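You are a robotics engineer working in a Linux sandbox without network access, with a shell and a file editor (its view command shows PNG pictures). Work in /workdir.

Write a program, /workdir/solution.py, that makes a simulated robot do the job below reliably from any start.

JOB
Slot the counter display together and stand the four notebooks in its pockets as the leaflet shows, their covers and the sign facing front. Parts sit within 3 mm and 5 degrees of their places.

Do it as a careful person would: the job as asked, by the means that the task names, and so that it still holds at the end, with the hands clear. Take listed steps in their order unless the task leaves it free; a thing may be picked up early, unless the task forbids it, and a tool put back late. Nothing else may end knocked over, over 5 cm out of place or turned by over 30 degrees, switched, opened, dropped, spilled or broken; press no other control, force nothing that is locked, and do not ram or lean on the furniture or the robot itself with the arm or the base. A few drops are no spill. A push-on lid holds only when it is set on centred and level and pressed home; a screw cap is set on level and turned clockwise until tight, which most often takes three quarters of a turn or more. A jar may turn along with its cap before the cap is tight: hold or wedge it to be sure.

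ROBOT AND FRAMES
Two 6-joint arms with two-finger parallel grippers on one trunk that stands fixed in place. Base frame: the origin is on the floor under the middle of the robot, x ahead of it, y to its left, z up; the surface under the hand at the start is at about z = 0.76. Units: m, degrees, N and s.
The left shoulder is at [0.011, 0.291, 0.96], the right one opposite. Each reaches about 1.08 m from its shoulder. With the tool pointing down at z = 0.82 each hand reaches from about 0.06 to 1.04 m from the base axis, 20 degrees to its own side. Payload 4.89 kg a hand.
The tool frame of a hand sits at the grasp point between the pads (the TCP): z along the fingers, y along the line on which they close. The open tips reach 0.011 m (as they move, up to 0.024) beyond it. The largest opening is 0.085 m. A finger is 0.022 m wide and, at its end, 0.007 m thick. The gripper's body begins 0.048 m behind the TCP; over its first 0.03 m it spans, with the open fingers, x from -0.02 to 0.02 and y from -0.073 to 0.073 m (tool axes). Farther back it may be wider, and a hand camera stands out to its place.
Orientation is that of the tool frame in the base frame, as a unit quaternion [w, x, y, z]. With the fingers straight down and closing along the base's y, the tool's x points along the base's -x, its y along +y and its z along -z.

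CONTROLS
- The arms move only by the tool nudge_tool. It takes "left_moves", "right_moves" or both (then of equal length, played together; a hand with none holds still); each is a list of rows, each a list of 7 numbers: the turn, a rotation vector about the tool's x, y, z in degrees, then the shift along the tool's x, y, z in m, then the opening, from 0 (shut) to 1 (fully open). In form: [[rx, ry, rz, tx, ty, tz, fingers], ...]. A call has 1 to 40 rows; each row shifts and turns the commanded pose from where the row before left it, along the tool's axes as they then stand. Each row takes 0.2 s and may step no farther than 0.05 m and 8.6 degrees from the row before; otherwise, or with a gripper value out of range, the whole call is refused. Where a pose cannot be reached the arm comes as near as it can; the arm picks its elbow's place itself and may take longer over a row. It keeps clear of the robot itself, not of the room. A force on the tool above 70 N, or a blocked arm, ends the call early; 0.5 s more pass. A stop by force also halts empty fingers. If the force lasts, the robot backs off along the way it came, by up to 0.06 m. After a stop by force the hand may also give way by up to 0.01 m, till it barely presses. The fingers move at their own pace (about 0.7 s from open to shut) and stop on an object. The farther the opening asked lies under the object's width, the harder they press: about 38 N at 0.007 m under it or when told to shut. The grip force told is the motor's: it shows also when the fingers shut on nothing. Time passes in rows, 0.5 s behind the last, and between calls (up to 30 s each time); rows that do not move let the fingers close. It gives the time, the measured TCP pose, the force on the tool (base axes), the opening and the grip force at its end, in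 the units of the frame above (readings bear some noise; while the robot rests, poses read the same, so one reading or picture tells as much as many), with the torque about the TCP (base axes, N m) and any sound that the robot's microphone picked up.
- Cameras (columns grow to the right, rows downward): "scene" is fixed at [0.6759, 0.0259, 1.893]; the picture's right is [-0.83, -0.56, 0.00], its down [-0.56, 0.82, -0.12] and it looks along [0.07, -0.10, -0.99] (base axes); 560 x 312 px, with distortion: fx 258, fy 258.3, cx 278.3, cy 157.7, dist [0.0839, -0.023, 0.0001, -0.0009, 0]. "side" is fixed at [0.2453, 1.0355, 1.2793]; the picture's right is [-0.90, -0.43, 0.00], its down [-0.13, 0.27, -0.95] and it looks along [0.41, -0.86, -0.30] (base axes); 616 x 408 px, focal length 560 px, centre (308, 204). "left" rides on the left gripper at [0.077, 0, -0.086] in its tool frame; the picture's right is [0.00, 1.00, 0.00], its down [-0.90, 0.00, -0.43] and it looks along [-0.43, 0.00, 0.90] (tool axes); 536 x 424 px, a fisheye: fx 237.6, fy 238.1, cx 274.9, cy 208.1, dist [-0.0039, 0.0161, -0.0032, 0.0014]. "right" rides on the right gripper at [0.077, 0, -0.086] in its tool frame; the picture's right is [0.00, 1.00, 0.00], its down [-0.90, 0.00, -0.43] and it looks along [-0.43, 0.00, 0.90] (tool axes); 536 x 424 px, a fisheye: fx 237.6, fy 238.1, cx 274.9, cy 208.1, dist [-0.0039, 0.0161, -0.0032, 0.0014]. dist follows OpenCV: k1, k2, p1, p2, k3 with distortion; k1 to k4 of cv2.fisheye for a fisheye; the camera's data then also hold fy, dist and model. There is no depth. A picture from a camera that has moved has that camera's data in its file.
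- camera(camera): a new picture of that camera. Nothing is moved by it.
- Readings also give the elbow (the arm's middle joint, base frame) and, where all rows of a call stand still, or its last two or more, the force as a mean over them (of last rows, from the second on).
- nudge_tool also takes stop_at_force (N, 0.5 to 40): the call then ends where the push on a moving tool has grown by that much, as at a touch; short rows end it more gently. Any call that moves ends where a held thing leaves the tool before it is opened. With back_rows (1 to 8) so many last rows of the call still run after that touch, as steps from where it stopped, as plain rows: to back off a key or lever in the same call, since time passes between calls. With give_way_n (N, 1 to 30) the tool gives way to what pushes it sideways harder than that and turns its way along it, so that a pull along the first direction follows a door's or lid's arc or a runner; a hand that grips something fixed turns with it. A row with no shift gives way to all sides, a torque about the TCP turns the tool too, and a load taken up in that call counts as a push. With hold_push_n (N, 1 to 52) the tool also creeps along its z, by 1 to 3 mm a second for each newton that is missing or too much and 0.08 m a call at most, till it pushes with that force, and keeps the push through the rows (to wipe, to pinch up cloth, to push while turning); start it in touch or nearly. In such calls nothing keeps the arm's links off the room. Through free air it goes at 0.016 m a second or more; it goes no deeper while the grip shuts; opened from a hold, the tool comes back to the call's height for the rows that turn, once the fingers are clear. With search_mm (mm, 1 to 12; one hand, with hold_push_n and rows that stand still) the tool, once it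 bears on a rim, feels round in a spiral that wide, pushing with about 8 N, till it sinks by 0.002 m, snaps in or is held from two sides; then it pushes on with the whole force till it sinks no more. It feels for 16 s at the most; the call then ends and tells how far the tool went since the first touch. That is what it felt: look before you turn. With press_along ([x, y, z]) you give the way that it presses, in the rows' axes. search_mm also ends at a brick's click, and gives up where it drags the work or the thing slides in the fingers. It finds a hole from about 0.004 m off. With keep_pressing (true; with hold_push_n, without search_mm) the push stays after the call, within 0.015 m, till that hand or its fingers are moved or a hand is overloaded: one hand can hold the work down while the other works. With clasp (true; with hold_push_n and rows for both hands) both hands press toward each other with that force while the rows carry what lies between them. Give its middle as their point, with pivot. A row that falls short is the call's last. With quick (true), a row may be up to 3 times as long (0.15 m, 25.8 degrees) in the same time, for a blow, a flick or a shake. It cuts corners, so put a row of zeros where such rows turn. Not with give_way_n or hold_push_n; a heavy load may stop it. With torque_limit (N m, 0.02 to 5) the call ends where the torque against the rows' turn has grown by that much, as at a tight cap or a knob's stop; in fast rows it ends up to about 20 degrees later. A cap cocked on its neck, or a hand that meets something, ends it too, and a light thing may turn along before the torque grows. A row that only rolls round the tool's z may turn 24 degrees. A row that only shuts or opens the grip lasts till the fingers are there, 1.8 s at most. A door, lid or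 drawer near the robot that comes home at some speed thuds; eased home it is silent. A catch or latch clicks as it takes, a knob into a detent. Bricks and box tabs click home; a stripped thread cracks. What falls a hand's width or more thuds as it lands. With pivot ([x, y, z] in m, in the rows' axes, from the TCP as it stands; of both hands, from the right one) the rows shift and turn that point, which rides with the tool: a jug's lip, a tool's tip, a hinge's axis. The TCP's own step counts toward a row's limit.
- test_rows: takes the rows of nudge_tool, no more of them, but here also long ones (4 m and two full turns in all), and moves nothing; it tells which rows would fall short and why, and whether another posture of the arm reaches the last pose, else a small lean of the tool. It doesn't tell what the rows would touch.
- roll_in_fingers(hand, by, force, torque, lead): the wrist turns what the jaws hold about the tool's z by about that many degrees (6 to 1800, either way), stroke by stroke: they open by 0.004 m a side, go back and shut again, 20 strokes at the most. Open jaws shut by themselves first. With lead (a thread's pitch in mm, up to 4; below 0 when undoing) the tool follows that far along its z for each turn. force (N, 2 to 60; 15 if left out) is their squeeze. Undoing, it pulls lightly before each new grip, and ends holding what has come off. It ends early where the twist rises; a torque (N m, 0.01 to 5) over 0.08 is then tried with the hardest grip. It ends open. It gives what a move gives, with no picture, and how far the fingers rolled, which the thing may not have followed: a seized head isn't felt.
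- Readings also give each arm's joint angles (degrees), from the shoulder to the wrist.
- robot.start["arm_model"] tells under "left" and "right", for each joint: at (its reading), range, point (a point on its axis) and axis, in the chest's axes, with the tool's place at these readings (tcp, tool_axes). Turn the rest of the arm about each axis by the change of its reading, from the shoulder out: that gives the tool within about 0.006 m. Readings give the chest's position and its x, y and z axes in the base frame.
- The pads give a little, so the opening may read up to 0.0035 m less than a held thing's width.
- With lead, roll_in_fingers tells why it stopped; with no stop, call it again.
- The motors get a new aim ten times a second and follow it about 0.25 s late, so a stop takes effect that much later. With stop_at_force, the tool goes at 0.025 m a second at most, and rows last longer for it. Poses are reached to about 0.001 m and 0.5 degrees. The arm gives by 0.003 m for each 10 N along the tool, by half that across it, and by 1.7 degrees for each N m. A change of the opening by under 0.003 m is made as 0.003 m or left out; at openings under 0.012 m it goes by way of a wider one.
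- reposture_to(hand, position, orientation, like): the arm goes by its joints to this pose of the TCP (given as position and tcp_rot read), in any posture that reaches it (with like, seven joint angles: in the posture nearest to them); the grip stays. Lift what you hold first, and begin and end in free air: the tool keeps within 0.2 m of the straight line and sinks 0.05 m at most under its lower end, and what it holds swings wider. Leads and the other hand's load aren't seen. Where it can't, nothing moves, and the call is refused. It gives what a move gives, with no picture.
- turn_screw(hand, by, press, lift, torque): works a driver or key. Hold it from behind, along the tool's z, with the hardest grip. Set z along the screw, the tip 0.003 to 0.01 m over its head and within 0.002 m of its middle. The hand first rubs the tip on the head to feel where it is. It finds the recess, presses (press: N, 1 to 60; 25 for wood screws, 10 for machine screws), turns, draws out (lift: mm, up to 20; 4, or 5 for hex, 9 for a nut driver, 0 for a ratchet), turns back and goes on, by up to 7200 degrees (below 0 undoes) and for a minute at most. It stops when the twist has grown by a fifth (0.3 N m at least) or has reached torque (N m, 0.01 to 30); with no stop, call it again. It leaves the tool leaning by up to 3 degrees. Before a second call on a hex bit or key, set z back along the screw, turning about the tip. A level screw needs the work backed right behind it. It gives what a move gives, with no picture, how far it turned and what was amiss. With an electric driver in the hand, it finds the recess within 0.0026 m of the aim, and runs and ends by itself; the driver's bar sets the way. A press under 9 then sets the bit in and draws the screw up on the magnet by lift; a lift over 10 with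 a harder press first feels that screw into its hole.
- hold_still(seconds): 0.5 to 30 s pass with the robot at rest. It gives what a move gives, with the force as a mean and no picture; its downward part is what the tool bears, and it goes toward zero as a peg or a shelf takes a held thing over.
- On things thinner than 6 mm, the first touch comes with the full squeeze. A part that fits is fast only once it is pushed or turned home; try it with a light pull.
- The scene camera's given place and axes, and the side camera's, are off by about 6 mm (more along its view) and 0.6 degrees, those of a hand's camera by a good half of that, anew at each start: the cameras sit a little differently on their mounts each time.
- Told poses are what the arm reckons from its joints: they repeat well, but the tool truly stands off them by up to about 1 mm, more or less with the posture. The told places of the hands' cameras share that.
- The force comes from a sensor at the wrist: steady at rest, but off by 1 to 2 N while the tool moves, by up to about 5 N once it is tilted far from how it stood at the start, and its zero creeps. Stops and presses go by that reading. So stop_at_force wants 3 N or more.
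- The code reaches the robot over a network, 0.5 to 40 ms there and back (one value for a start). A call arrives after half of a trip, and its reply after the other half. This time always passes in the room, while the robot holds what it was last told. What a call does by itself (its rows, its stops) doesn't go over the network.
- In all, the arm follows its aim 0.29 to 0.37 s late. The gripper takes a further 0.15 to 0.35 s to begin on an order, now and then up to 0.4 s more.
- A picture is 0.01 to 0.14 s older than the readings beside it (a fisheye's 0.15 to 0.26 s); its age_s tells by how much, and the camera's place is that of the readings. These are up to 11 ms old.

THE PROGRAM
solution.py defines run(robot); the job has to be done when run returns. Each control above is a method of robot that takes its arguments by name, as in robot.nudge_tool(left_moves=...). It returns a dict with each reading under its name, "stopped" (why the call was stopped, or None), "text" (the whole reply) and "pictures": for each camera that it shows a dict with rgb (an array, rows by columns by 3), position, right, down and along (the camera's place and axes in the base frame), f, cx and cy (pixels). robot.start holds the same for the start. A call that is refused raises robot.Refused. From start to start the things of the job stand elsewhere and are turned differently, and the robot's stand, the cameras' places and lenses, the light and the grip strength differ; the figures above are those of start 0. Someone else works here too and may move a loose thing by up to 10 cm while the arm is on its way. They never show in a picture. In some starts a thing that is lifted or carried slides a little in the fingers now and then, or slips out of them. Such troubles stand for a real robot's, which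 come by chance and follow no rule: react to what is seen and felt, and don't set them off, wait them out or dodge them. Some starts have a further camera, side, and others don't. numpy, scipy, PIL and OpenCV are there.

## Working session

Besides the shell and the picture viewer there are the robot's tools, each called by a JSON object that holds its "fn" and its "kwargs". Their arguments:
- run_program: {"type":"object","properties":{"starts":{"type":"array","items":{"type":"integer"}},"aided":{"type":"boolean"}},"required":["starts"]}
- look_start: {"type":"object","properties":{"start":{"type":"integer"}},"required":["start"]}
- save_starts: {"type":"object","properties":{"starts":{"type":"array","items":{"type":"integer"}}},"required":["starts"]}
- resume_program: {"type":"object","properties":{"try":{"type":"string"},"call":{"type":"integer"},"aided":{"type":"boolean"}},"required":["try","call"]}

Start 0 reads:
time: 0.0
left_position: [0.5535, 0.0868, 1.1086]
left_tcp_rot: [0.0, 0.0, 1.0, 0.0]
left_ft_force: [0.0, 0.0, 0.0]
left_wrist_torque: [0.0, 0.0, 0.0]
left_finger_gap: 0.0853
left_grasp_force: 0.1
left_joint angles: [21.0, 12.1, 0.0, 81.6, 93.7, 90.0, 21.0]
left_elbow: [0.141, 0.382, 1.3759]
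right_position: [0.5441, -0.4008, 1.1066]
right_tcp_rot: [0.001, 0.0, 1.0, -0.001]
right_ft_force: [0.0, 0.0, 0.0]
right_wrist_torque: [0.0, 0.0, 0.0]
right_finger_gap: 0.0853
right_grasp_force: 0.0
right_joint angles: [-13.7, -3.3, 0.0, 98.5, 95.3, 90.1, -13.7]
right_elbow: [0.0378, -0.4071, 1.3842]
chest position: [0.0002, 0.0002, 0.9598]
chest axes: [[1.0, -0.0002, 0.0], [0.0002, 1.0, 0.0], [0.0, 0.0, 1.0]]
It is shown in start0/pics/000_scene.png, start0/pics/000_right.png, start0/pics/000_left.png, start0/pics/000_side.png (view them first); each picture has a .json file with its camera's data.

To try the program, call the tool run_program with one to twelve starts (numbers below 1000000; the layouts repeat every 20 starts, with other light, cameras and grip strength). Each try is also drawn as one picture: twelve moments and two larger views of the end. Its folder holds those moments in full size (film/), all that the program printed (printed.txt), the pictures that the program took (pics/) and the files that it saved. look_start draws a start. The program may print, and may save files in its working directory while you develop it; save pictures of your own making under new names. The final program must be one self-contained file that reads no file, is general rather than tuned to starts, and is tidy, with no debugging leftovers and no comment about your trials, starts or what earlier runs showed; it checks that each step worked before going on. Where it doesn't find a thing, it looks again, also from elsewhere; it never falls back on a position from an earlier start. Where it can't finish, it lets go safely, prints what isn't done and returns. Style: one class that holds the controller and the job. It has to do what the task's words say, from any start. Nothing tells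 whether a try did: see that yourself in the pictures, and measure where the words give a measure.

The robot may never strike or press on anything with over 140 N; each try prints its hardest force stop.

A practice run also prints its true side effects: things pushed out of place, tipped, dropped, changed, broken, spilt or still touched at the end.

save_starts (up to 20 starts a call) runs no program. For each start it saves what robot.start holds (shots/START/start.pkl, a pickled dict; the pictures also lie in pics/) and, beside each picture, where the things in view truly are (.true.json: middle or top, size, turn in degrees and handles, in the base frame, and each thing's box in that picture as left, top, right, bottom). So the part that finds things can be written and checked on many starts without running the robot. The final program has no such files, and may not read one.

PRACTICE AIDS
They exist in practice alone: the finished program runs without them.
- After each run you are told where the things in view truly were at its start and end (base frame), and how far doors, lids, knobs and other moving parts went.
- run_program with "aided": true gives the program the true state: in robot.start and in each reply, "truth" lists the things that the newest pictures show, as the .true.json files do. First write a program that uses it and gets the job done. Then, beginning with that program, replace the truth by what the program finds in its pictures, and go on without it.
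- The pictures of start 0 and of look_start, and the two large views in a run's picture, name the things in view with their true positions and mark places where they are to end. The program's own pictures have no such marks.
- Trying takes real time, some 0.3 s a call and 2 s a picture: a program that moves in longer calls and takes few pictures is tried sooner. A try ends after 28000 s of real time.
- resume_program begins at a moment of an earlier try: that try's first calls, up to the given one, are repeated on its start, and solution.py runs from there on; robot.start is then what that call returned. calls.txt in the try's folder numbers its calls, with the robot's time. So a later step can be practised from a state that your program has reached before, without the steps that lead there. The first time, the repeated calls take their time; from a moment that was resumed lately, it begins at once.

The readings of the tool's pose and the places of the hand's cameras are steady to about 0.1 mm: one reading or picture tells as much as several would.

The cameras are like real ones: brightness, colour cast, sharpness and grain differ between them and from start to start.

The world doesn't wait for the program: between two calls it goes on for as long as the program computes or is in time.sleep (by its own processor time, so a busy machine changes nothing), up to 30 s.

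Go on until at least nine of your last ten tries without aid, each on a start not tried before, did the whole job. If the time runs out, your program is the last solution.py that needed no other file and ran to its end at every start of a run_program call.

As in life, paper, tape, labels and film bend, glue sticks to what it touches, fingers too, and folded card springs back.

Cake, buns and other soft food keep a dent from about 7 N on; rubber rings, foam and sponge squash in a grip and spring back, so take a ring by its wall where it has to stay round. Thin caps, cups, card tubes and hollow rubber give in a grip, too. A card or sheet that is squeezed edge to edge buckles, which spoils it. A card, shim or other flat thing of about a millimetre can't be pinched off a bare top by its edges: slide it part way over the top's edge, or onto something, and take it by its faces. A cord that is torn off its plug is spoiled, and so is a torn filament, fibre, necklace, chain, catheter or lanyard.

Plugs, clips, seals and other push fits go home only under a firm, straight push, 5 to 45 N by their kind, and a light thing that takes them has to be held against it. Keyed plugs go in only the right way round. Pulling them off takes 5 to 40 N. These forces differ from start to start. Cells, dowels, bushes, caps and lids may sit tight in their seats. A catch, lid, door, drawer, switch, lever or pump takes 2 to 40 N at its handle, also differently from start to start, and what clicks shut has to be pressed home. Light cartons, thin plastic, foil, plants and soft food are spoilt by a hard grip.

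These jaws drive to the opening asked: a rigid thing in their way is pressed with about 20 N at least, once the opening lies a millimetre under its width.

```bash
cd /workdir; ls -laR . | head -50; for f in start0/pics/*.json; do echo $f; cat $f; echo; done; nproc; free -g; python3 -c "import cv2, scipy, numpy; print(cv2.__version__, scipy.__version__, numpy.__version__)"; pip list 2>/dev/null
```

```text
.:
total 16
drwxr-xr-x  4 agent agent 4096 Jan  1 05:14 .
drwxr-xr-x 22 root  root  4096 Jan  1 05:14 ..
drwxr-xr-x  2 agent agent 4096 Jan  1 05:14 pics
drwxr-xr-x  3 agent agent 4096 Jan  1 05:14 start0

./pics:
total 8
drwxr-xr-x 2 agent agent 4096 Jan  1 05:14 .
drwxr-xr-x 4 agent agent 4096 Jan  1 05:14 ..

./start0:
total 12
drwxr-xr-x 3 agent agent 4096 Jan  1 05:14 .
drwxr-xr-x 4 agent agent 4096 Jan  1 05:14 ..
drwxr-xr-x 2 agent agent 4096 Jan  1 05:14 pics

./start0/pics:
total 1252
drwxr-xr-x 2 agent agent   4096 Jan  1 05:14 .
drwxr-xr-x 3 agent agent   4096 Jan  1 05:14 ..
-rw-r--r-- 1 agent agent    272 Jan  1  1970 000_left.json
-rw-r--r-- 1 agent agent 291677 Jan  1  1970 000_left.png
-rw-r--r-- 1 agent agent    273 Jan  1  1970 000_right.json
-rw-r--r-- 1 agent agent 329825 Jan  1  1970 000_right.png
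-rw-r--r-- 1 agent agent    276 Jan  1  1970 000_scene.json
-rw-r--r-- 1 agent agent 301637 Jan  1  1970 000_scene.png
-rw-r--r-- 1 agent agent    199 Jan  1  1970 000_side.json
-rw-r--r-- 1 agent agent 324667 Jan  1  1970 000_side.png
start0/pics/000_left.json
{"position": [0.4763, 0.0869, 1.1947], "right": [0.0006, 1.0, 0.0005], "down": [0.9026, -0.0008, 0.4306], "along": [0.4306, 0.0002, -0.9026], "f": 237.6, "cx": 274.9, "cy": 208.1, "fy": 238.1, "dist": [-0.0039, 0.0161, -0.0032, 0.0014], "model": "fisheye", "age_s": 0.228}
start0/pics/000_right.json
{"position": [0.4682, -0.4006, 1.1916], "right": [-0.0007, 1.0, -0.001], "down": [0.9022, 0.001, 0.4314], "along": [0.4314, -0.0007, -0.9022], "f": 237.6, "cx": 274.9, "cy": 208.1, "fy": 238.1, "dist": [-0.0039, 0.0161, -0.0032, 0.0014], "model": "fisheye", "age_s": 0.242}
start0/pics/000_scene.json
{"position": [0.6759, 0.0259, 1.893], "right": [-0.8281, -0.5607, 0.0], "down": [-0.5565, 0.8219, -0.1214], "along": [0.0681, -0.1005, -0.9926], "f": 258.0, "cx": 278.3, "cy": 157.7, "fy": 258.3, "dist": [0.0839, -0.023, 0.0001, -0.0009, 0], "model": "radial", "age_s": 0.048}
start0/pics/000_side.json
{"position": [0.2453, 1.0355, 1.2793], "right": [-0.9035, -0.4286, 0.0], "down": [-0.1294, 0.2728, -0.9533], "along": [0.4086, -0.8613, -0.3019], "f": 560.5, "cx": 308.0, "cy": 204.0, "age_s": 0.038}
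2
               total        used        free      shared  buff/cache   available
Mem:               3           0           3           0           0           3
Swap:              0           0           0
4.12.0 1.16.1 2.3.5
```

View /workdir/start0/pics/000_scene.png

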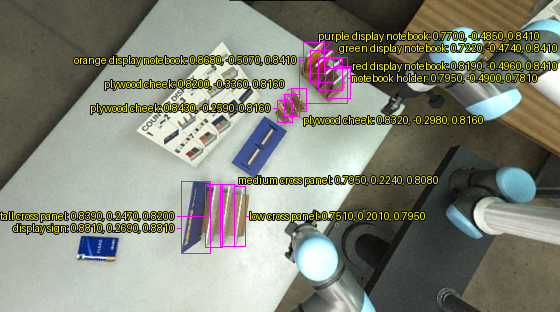

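View /workdir/start0/pics/000_right.png

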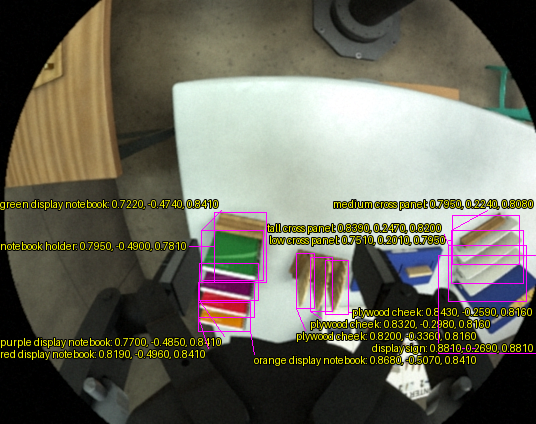

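View /workdir/start0/pics/000_left.png

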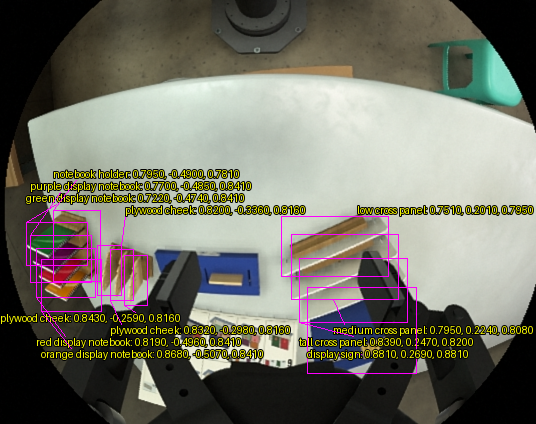

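View /workdir/start0/pics/000_side.png

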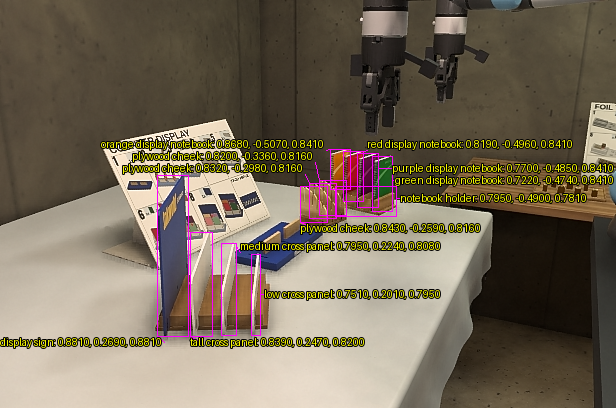

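{"fn": "save_starts", "kwargs": {"starts": [0,1,2,3,4,5,6,7,8,9,10,11,12,13,14,15,16,17,18,19]}}

```text
shots/0: start.pkl, pics/000_scene.true.json, pics/000_right.true.json, pics/000_left.true.json, pics/000_side.true.json
shots/1: start.pkl, pics/000_scene.true.json, pics/000_right.true.json, pics/000_left.true.json, pics/000_side.true.json
shots/2: start.pkl, pics/000_scene.true.json, pics/000_right.true.json, pics/000_left.true.json, pics/000_side.true.json
shots/3: start.pkl, pics/000_scene.true.json, pics/000_right.true.json, pics/000_left.true.json, pics/000_side.true.json
shots/4: start.pkl, pics/000_scene.true.json, pics/000_right.true.json, pics/000_left.true.json, pics/000_side.true.json
shots/5: start.pkl, pics/000_scene.true.json, pics/000_right.true.json, pics/000_left.true.json, pics/000_side.true.json
shots/6: start.pkl, pics/000_scene.true.json, pics/000_right.true.json, pics/000_left.true.json, pics/000_side.true.json
shots/7: start.pkl, pics/000_scene.true.json, pics/000_right.true.json, pics/000_left.true.json, pics/000_side.true.json
shots/8: start.pkl, pics/000_scene.true.json, pics/000_right.true.json, pics/000_left.true.json, pics/000_side.true.json
shots/9: start.pkl, pics/000_scene.true.json, pics/000_right.true.json, pics/000_left.true.json, pics/000_side.true.json
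shots/10: start.pkl, pics/000_scene.true.json, pics/000_right.true.json, pics/000_left.true.json, pics/000_side.true.json
shots/11: start.pkl, pics/000_scene.true.json, pics/000_right.true.json, pics/000_left.true.json, pics/000_side.true.json
shots/12: start.pkl, pics/000_scene.true.json, pics/000_right.true.json, pics/000_left.true.json, pics/000_side.true.json
shots/13: start.pkl, pics/000_scene.true.json, pics/000_right.true.json, pics/000_left.true.json, pics/000_side.true.json
shots/14: start.pkl, pics/000_scene.true.json, pics/000_right.true.json, pics/000_left.true.json, pics/000_side.true.json
shots/15: start.pkl, pics/000_scene.true.json, pics/000_right.true.json, pics/000_left.true.json, pics/000_side.true.json
shots/16: start.pkl, pics/000_scene.true.json, pics/000_right.true.json, pics/000_left.true.json, pics/000_side.true.json
shots/17: start.pkl, pics/000_scene.true.json, pics/000_right.true.json, pics/000_left.true.json, pics/000_side.true.json
shots/18: start.pkl, pics/000_scene.true.json, pics/000_right.true.json, pics/000_left.true.json, pics/000_side.true.json
shots/19: start.pkl, pics/000_scene.true.json, pics/000_right.true.json, pics/000_left.true.json, pics/000_side.true.json
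```

```bash
cd /workdir; ls shots/0 shots/0/pics; cat shots/0/pics/000_scene.true.json; echo; python3 -c "
import pickle
d=pickle.load(open('shots/0/start.pkl','rb'))
for k,v in d.items():
    if k=='pictures':
        for c,p in v.items(): print(c,{a:(b if a!='rgb' else b.shape) for a,b in p.items()})
    else: print(k,repr(v))
"; for i in $(seq 0 19); do ls shots/$i/pics | tr '\n' ' '; echo; done
```

```text
shots/0:
pics
start.pkl

shots/0/pics:
000_left.json
000_left.png
000_left.true.json
000_right.json
000_right.png
000_right.true.json
000_scene.json
000_scene.png
000_scene.true.json
000_side.json
000_side.png
000_side.true.json
{"time_s": 0.0, "things": [{"name": "plywood cheek", "centre": [0.843, -0.259, 0.816], "size": [0.004, 0.092, 0.096], "yaw": -106.0, "tilt": 0, "foot_top_z": [0.768, 0.864], "box": [277, 100, 292, 122]}, {"name": "plywood cheek", "centre": [0.832, -0.298, 0.816], "size": [0.004, 0.092, 0.096], "yaw": -106.0, "tilt": 0, "foot_top_z": [0.768, 0.864], "box": [284, 94, 299, 116]}, {"name": "plywood cheek", "centre": [0.82, -0.336, 0.816], "size": [0.004, 0.092, 0.096], "yaw": -106.0, "tilt": 0, "foot_top_z": [0.768, 0.864], "box": [291, 88, 306, 111]}, {"name": "low cross panel", "centre": [0.751, 0.201, 0.795], "size": [0.236, 0.004, 0.055], "yaw": -62.0, "tilt": 0, "foot_top_z": [0.768, 0.823], "box": [234, 186, 245, 246]}, {"name": "medium cross panel", "centre": [0.795, 0.224, 0.808], "size": [0.236, 0.004, 0.08], "yaw": -62.0, "tilt": 0, "foot_top_z": [0.768, 0.848], "box": [220, 184, 234, 246]}, {"name": "tall cross panel", "centre": [0.839, 0.247, 0.82], "size": [0.236, 0.004, 0.105], "yaw": -62.0, "tilt": 0, "foot_top_z": [0.768, 0.873], "box": [205, 184, 222, 247]}, {"name": "display sign", "centre": [0.881, 0.269, 0.881], "size": [0.236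, 0.004, 0.225], "yaw": -62.0, "tilt": 2, "foot_top_z": [0.768, 0.993], "box": [181, 181, 210, 253]}, {"name": "green display notebook", "centre": [0.722, -0.474, 0.841], "size": [0.094, 0.007, 0.146], "yaw": -103.0, "tilt": 0, "foot_top_z": [0.768, 0.914], "box": [325, 68, 350, 98]}, {"name": "purple display notebook", "centre": [0.77, -0.485, 0.841], "size": [0.094, 0.007, 0.146], "yaw": -103.0, "tilt": 0, "foot_top_z": [0.768, 0.914], "box": [318, 58, 342, 90]}, {"name": "red display notebook", "centre": [0.819, -0.496, 0.841], "size": [0.094, 0.007, 0.146], "yaw": -103.0, "tilt": 0, "foot_top_z": [0.768, 0.914], "box": [310, 50, 333, 82]}, {"name": "orange display notebook", "centre": [0.868, -0.507, 0.841], "size": [0.094, 0.007, 0.146], "yaw": -103.0, "tilt": 0, "foot_top_z": [0.768, 0.914], "box": [303, 42, 324, 73]}, {"name": "notebook holder", "centre": [0.795, -0.49, 0.781], "size": [0.1, 0.198, 0.043], "yaw": -103.0, "tilt": 0, "foot_top_z": [0.76, 0.803], "box": [299, 57, 347, 103]}]}
stopped None
text 'time: 0.0\nleft_position: [0.5535, 0.0868, 1.1086]\nleft_tcp_rot: [0.0, 0.0, 1.0, 0.0]\nleft_ft_force: [0.0, 0.0, 0.0]\nleft_wrist_torque: [0.0, 0.0, 0.0]\nleft_finger_gap: 0.0853\nleft_grasp_force: 0.1\nleft_joint angles: [21.0, 12.1, 0.0, 81.6, 93.7, 90.0, 21.0]\nleft_elbow: [0.141, 0.382, 1.3759]\nright_position: [0.5441, -0.4008, 1.1066]\nright_tcp_rot: [0.001, 0.0, 1.0, -0.001]\nright_ft_force: [0.0, 0.0, 0.0]\nright_wrist_torque: [0.0, 0.0, 0.0]\nright_finger_gap: 0.0853\nright_grasp_force: 0.0\nright_joint angles: [-13.7, -3.3, 0.0, 98.5, 95.3, 90.1, -13.7]\nright_elbow: [0.0378, -0.4071, 1.3842]\nchest position: [0.0002, 0.0002, 0.9598]\nchest axes: [[1.0, -0.0002, 0.0], [0.0002, 1.0, 0.0], [0.0, 0.0, 1.0]]'
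time 0.0
left_position [0.5535, 0.0868, 1.1086]
left_tcp_rot [0.0, 0.0, 1.0, 0.0]
left_ft_force [0.0, 0.0, 0.0]
left_wrist_torque [0.0, 0.0, 0.0]
left_finger_gap 0.0853
left_grasp_force 0.1
left_joint angles [21.0, 12.1, 0.0, 81.6, 93.7, 90.0, 21.0]
left_elbow [0.141, 0.382, 1.3759]
right_position [0.5441, -0.4008, 1.1066]
right_tcp_rot [0.001, 0.0, 1.0, -0.001]
right_ft_force [0.0, 0.0, 0.0]
right_wrist_torque [0.0, 0.0, 0.0]
right_finger_gap 0.0853
right_grasp_force 0.0
right_joint angles [-13.7, -3.3, 0.0, 98.5, 95.3, 90.1, -13.7]
right_elbow [0.0378, -0.4071, 1.3842]
chest position [0.0002, 0.0002, 0.9598]
chest axes [[1.0, -0.0002, 0.0], [0.0002, 1.0, 0.0], [0.0, 0.0, 1.0]]
scene {'position': array([0.6759, 0.0259, 1.893 ]), 'right': array([-0.8281, -0.5607,  0.    ]), 'down': array([-0.5565,  0.8219, -0.1214]), 'along': array([ 0.0681, -0.1005, -0.9926]), 'f': 258.0, 'cx': 278.3, 'cy': 157.7, 'fy': 258.3, 'dist': array([ 0.0839, -0.023 ,  0.0001, -0.0009,  0.    ]), 'model': 'radial', 'age_s': 0.048, 'rgb': (312, 560, 3)}
right {'position': array([ 0.4682, -0.4006,  1.1916]), 'right': array([-7.e-04,  1.e+00, -1.e-03]), 'down': array([0.9022, 0.001 , 0.4314]), 'along': array([ 4.314e-01, -7.000e-04, -9.022e-01]), 'f': 237.6, 'cx': 274.9, 'cy': 208.1, 'fy': 238.1, 'dist': array([-0.0039,  0.0161, -0.0032,  0.0014]), 'model': 'fisheye', 'age_s': 0.242, 'rgb': (424, 536, 3)}
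left {'position': array([0.4763, 0.0869, 1.1947]), 'right': array([6.e-04, 1.e+00, 5.e-04]), 'down': array([ 9.026e-01, -8.000e-04,  4.306e-01]), 'along': array([ 4.306e-01,  2.000e-04, -9.026e-01]), 'f': 237.6, 'cx': 274.9, 'cy': 208.1, 'fy': 238.1, 'dist': array([-0.0039,  0.0161, -0.0032,  0.0014]), 'model': 'fisheye', 'age_s': 0.228, 'rgb': (424, 536, 3)}
side {'position': array([0.2453, 1.0355, 1.2793]), 'right': array([-0.9035, -0.4286,  0.    ]), 'down': array([-0.1294,  0.2728, -0.9533]), 'along': array([ 0.4086, -0.8613, -0.3019]), 'f': 560.5, 'cx': 308.0, 'cy': 204.0, 'age_s': 0.038, 'rgb': (408, 616, 3)}
arm_model {'left': {'at': [21.01, 12.08, 0.0, 81.57, 93.66, 90.01, 20.99], 'range': [[-170.0, 170.0], [-95.0, 112.0], [0.0, 0.0], [2.0, 164.0], [-66.0, 273.0], [-170.0, 170.0], [-175.0, 175.0]], 'point': [[0.06, 0.42, 0.0], [0.0105, 0.2912, 0.0], [0.0105, 0.2912, 0.0], [0.1405, 0.3816, 0.4156], [0.5057, 0.2413, 0.3906], [0.4602, 0.1228, 0.3906], [0.5536, 0.0869, 0.2906]], 'axis': [[0.0, 0.0, -1.0], [0.3585, 0.9335, 0.0], [0.0, 0.0, 0.0], [0.3585, 0.9335, 0.0], [-0.3585, -0.9335, 0.0], [0.9335, -0.3585, 0.0002], [-0.0002, -0.0001, 1.0]], 'slides': [False, False, False, False, False, False, False], 'tcp': [0.5536, 0.0869, 0.1486], 'tool_axes': [[-1.0, 0.0004, -0.0002], [0.0004, 1.0, 0.0001], [0.0002, 0.0001, -1.0]]}, 'right': {'at': [-13.71, -3.33, 0.0, 98.54, 95.28, 90.08, -13.75], 'range': [[-170.0, 170.0], [-95.0, 112.0], [0.0, 0.0], [2.0, 164.0], [-66.0, 273.0], [-170.0, 170.0], [-175.0, 175.0]], 'point': [[0.06, -0.42, 0.0], [0.0927, -0.2859, 0.0], [0.0927, -0.2859, 0.0], [0.0377, -0.4074, 0.4243], [0.4169, -0.4999, 0.3887], [0.447, -0.3765, 0.3887], [0.5443, -0.4004, 0.2888]], 'axis': [[0.0, 0.0, 1.0], [0.237, 0.9715, 0.0], [0.0, 0.0, 0.0], [0.237, 0.9715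, 0.0], [-0.237, -0.9715, 0.0], [-0.9715, 0.237, -0.0013], [0.001, -0.0016, -1.0]], 'slides': [False, False, False, False, False, False, False], 'tcp': [0.5444, -0.4006, 0.1468], 'tool_axes': [[-1.0, -0.0007, -0.001], [-0.0007, 1.0, -0.0016], [0.001, -0.0016, -1.0]]}}
000_left.json 000_left.png 000_left.true.json 000_right.json 000_right.png 000_right.true.json 000_scene.json 000_scene.png 000_scene.true.json 000_side.json 000_side.png 000_side.true.json 
000_left.json 000_left.png 000_left.true.json 000_right.json 000_right.png 000_right.true.json 000_scene.json 000_scene.png 000_scene.true.json 000_side.json 000_side.png 000_side.true.json 
000_left.json 000_left.png 000_left.true.json 000_right.json 000_right.png 000_right.true.json 000_scene.json 000_scene.png 000_scene.true.json 000_side.json 000_side.png 000_side.true.json 
000_left.json 000_left.png 000_left.true.json 000_right.json 000_right.png 000_right.true.json 000_scene.json 000_scene.png 000_scene.true.json 000_side.json 000_side.png 000_side.true.json 
000_left.json 000_left.png 000_left.true.json 000_right.json 000_right.png 000_right.true.json 000_scene.json 000_scene.png 000_scene.true.json 000_side.json 000_side.png 000_side.true.json 
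000_left.json 000_left.png 000_left.true.json 000_right.json 000_right.png 000_right.true.json 000_scene.json 000_scene.png 000_scene.true.json 000_side.json 000_side.png 000_side.true.json 
000_left.json 000_left.png 000_left.true.json 000_right.json 000_right.png 000_right.true.json 000_scene.json 000_scene.png 000_scene.true.json 000_side.json 000_side.png 000_side.true.json 
000_left.json 000_left.png 000_left.true.json 000_right.json 000_right.png 000_right.true.json 000_scene.json 000_scene.png 000_scene.true.json 000_side.json 000_side.png 000_side.true.json 
000_left.json 000_left.png 000_left.true.json 000_right.json 000_right.png 000_right.true.json 000_scene.json 000_scene.png 000_scene.true.json 000_side.json 000_side.png 000_side.true.json 
000_left.json 000_left.png 000_left.true.json 000_right.json 000_right.png 000_right.true.json 000_scene.json 000_scene.png 000_scene.true.json 000_side.json 000_side.png 000_side.true.json 
000_left.json 000_left.png 000_left.true.json 000_right.json 000_right.png 000_right.true.json 000_scene.json 000_scene.png 000_scene.true.json 000_side.json 000_side.png 000_side.true.json 
000_left.json 000_left.png 000_left.true.json 000_right.json 000_right.png 000_right.true.json 000_scene.json 000_scene.png 000_scene.true.json 000_side.json 000_side.png 000_side.true.json 
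000_left.json 000_left.png 000_left.true.json 000_right.json 000_right.png 000_right.true.json 000_scene.json 000_scene.png 000_scene.true.json 000_side.json 000_side.png 000_side.true.json 
000_left.json 000_left.png 000_left.true.json 000_right.json 000_right.png 000_right.true.json 000_scene.json 000_scene.png 000_scene.true.json 000_side.json 000_side.png 000_side.true.json 
000_left.json 000_left.png 000_left.true.json 000_right.json 000_right.png 000_right.true.json 000_scene.json 000_scene.png 000_scene.true.json 000_side.json 000_side.png 000_side.true.json 
000_left.json 000_left.png 000_left.true.json 000_right.json 000_right.png 000_right.true.json 000_scene.json 000_scene.png 000_scene.true.json 000_side.json 000_side.png 000_side.true.json 
000_left.json 000_left.png 000_left.true.json 000_right.json 000_right.png 000_right.true.json 000_scene.json 000_scene.png 000_scene.true.json 000_side.json 000_side.png 000_side.true.json 
000_left.json 000_left.png 000_left.true.json 000_right.json 000_right.png 000_right.true.json 000_scene.json 000_scene.png 000_scene.true.json 000_side.json 000_side.png 000_side.true.json 
000_left.json 000_left.png 000_left.true.json 000_right.json 000_right.png 000_right.true.json 000_scene.json 000_scene.png 000_scene.true.json 000_side.json 000_side.png 000_side.true.json 
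000_left.json 000_left.png 000_left.true.json 000_right.json 000_right.png 000_right.true.json 000_scene.json 000_scene.png 000_scene.true.json 000_side.json 000_side.png 000_side.true.json 
```

```bash
cd /workdir; mkdir -p v; python3 -c "
import pickle,cv2,numpy as np
for cam,sc in (('scene',1),('side',1)):
    ims=[]
    for i in range(20):
        d=pickle.load(open(f'shots/{i}/start.pkl','rb'))
        im=d['pictures'][cam]['rgb'][:,:,::-1].copy()
        p=d['pictures'][cam]
        if cam=='scene': print(i,im.shape,p['position'],p['along'],p['f'],d['left_position'],d['right_position'],d['pictures']['left']['f'],d['pictures']['left']['rgb'].shape)
        im=cv2.resize(im,(560,312) if cam=='scene' else (560,370))
        cv2.putText(im,str(i),(5,20),0,0.7,(0,255,255),2)
        ims.append(im)
    for k in range(2):
        g=ims[k*10:k*10+10]+[ims[0]*0]*2
        cv2.imwrite(f'v/{cam}{k}.png',np.vstack([np.hstack(g[r*3:r*3+3]) for r in range(4)]))
d=pickle.load(open(f'shots/0/start.pkl','rb'))
cv2.imwrite('v/side0big.png',cv2.resize(d['pictures']['side']['rgb'][100:350,90:420,::-1],None,fx=4,fy=4,interpolation=cv2.INTER_CUBIC))
"
```

```text
0 (312, 560, 3) [0.6759 0.0259 1.893 ] [ 0.0681 -0.1005 -0.9926] 258.0 [0.5535, 0.0868, 1.1086] [0.5441, -0.4008, 1.1066] 237.6 (424, 536, 3)
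1 (312, 560, 3) [ 0.452  -0.3087  1.8686] [ 0.2919  0.1899 -0.9374] 313.5 [0.5512, 0.1016, 1.0487] [0.5735, -0.4263, 1.1343] 237.6 (424, 536, 3)
2 (312, 560, 3) [0.5801 0.0779 2.0067] [ 0.0961 -0.0729 -0.9927] 211.6 [0.4391, 0.5355, 1.0476] [0.5891, -0.3468, 1.1401] 237.6 (424, 536, 3)
3 (312, 560, 3) [ 0.3809 -0.3616  1.9703] [ 0.3107  0.2782 -0.9089] 409.5 [0.5148, 0.2234, 1.0935] [0.3755, -0.6394, 1.0441] 237.6 (424, 536, 3)
4 (312, 560, 3) [0.8034 0.2793 1.912 ] [-0.058  -0.2108 -0.9758] 286.5 [0.5606, 0.1957, 1.1278] [0.6419, -0.3076, 1.076] 237.6 (424, 536, 3)
5 (312, 560, 3) [ 0.6495 -0.0273  1.9095] [ 0.0822 -0.0321 -0.9961] 325.2 [0.6589, 0.2543, 1.0804] [0.5668, -0.3961, 1.0552] 237.6 (424, 536, 3)
6 (312, 560, 3) [0.4533 0.2506 1.8658] [ 0.2641 -0.2434 -0.9333] 316.1 [0.5603, 0.2362, 1.1172] [0.6439, -0.4105, 1.1037] 237.6 (424, 536, 3)
7 (312, 560, 3) [0.3994 0.1152 1.8604] [ 0.2028 -0.1008 -0.974 ] 311.7 [0.6117, 0.3297, 1.1202] [0.5343, -0.1688, 1.1315] 237.6 (424, 536, 3)
8 (312, 560, 3) [0.6054 0.3361 1.865 ] [ 0.0914 -0.2442 -0.9654] 253.0 [0.6058, 0.2322, 1.0582] [0.6103, -0.1783, 1.0622] 237.6 (424, 536, 3)
9 (312, 560, 3) [ 0.4941 -0.0064  1.8442] [ 0.2608 -0.0081 -0.9654] 412.5 [0.5469, 0.1223, 1.151] [0.4975, -0.2577, 1.1173] 237.6 (424, 536, 3)
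10 (312, 560, 3) [ 0.5439 -0.2633  1.8619] [ 0.205   0.2026 -0.9576] 234.2 [0.594, 0.2254, 1.1437] [0.5151, -0.2206, 1.1428] 237.6 (424, 536, 3)
11 (312, 560, 3) [ 0.423  -0.1682  1.8857] [ 0.3414  0.1072 -0.9338] 412.5 [0.5311, 0.1815, 1.0478] [0.494, -0.3321, 1.0675] 237.6 (424, 536, 3)
12 (312, 560, 3) [0.4751 0.2649 1.8324] [ 0.1217 -0.2448 -0.9619] 280.7 [0.5604, 0.2669, 1.1354] [0.5238, -0.1989, 1.1507] 237.6 (424, 536, 3)
13 (312, 560, 3) [0.4893 0.3909 1.863 ] [ 0.1292 -0.2778 -0.9519] 248.8 [0.5667, 0.34, 1.0593] [0.5441, -0.1326, 1.1393] 237.6 (424, 536, 3)
14 (312, 560, 3) [0.5542 0.1107 1.8838] [ 0.0651 -0.1397 -0.988 ] 276.7 [0.5477, 0.119, 1.1026] [0.6219, -0.3396, 1.1324] 237.6 (424, 536, 3)
15 (312, 560, 3) [0.868  0.2091 1.8521] [-0.2515 -0.2315 -0.9398] 295.0 [0.6404, 0.1768, 1.0518] [0.4981, -0.257, 1.1197] 237.6 (424, 536, 3)
16 (312, 560, 3) [0.6808 0.0138 1.8933] [ 0.1354  0.0196 -0.9906] 412.5 [0.6128, 0.2572, 1.0979] [0.5998, -0.3414, 1.1182] 237.6 (424, 536, 3)
17 (312, 560, 3) [0.3324 0.08   1.8478] [ 0.3318 -0.0125 -0.9433] 412.5 [0.5887, 0.269, 1.0936] [0.5307, -0.1798, 1.1396] 237.6 (424, 536, 3)
18 (312, 560, 3) [ 0.5054 -0.1791  1.9362] [ 0.1525  0.0888 -0.9843] 285.9 [0.5419, 0.1419, 1.0691] [0.6525, -0.3724, 1.0735] 237.6 (424, 536, 3)
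19 (312, 560, 3) [ 0.5279 -0.0316  1.8722] [ 0.2199 -0.0167 -0.9754] 412.5 [0.5527, 0.0951, 1.0624] [0.5411, -0.3543, 1.1227] 237.6 (424, 536, 3)
```

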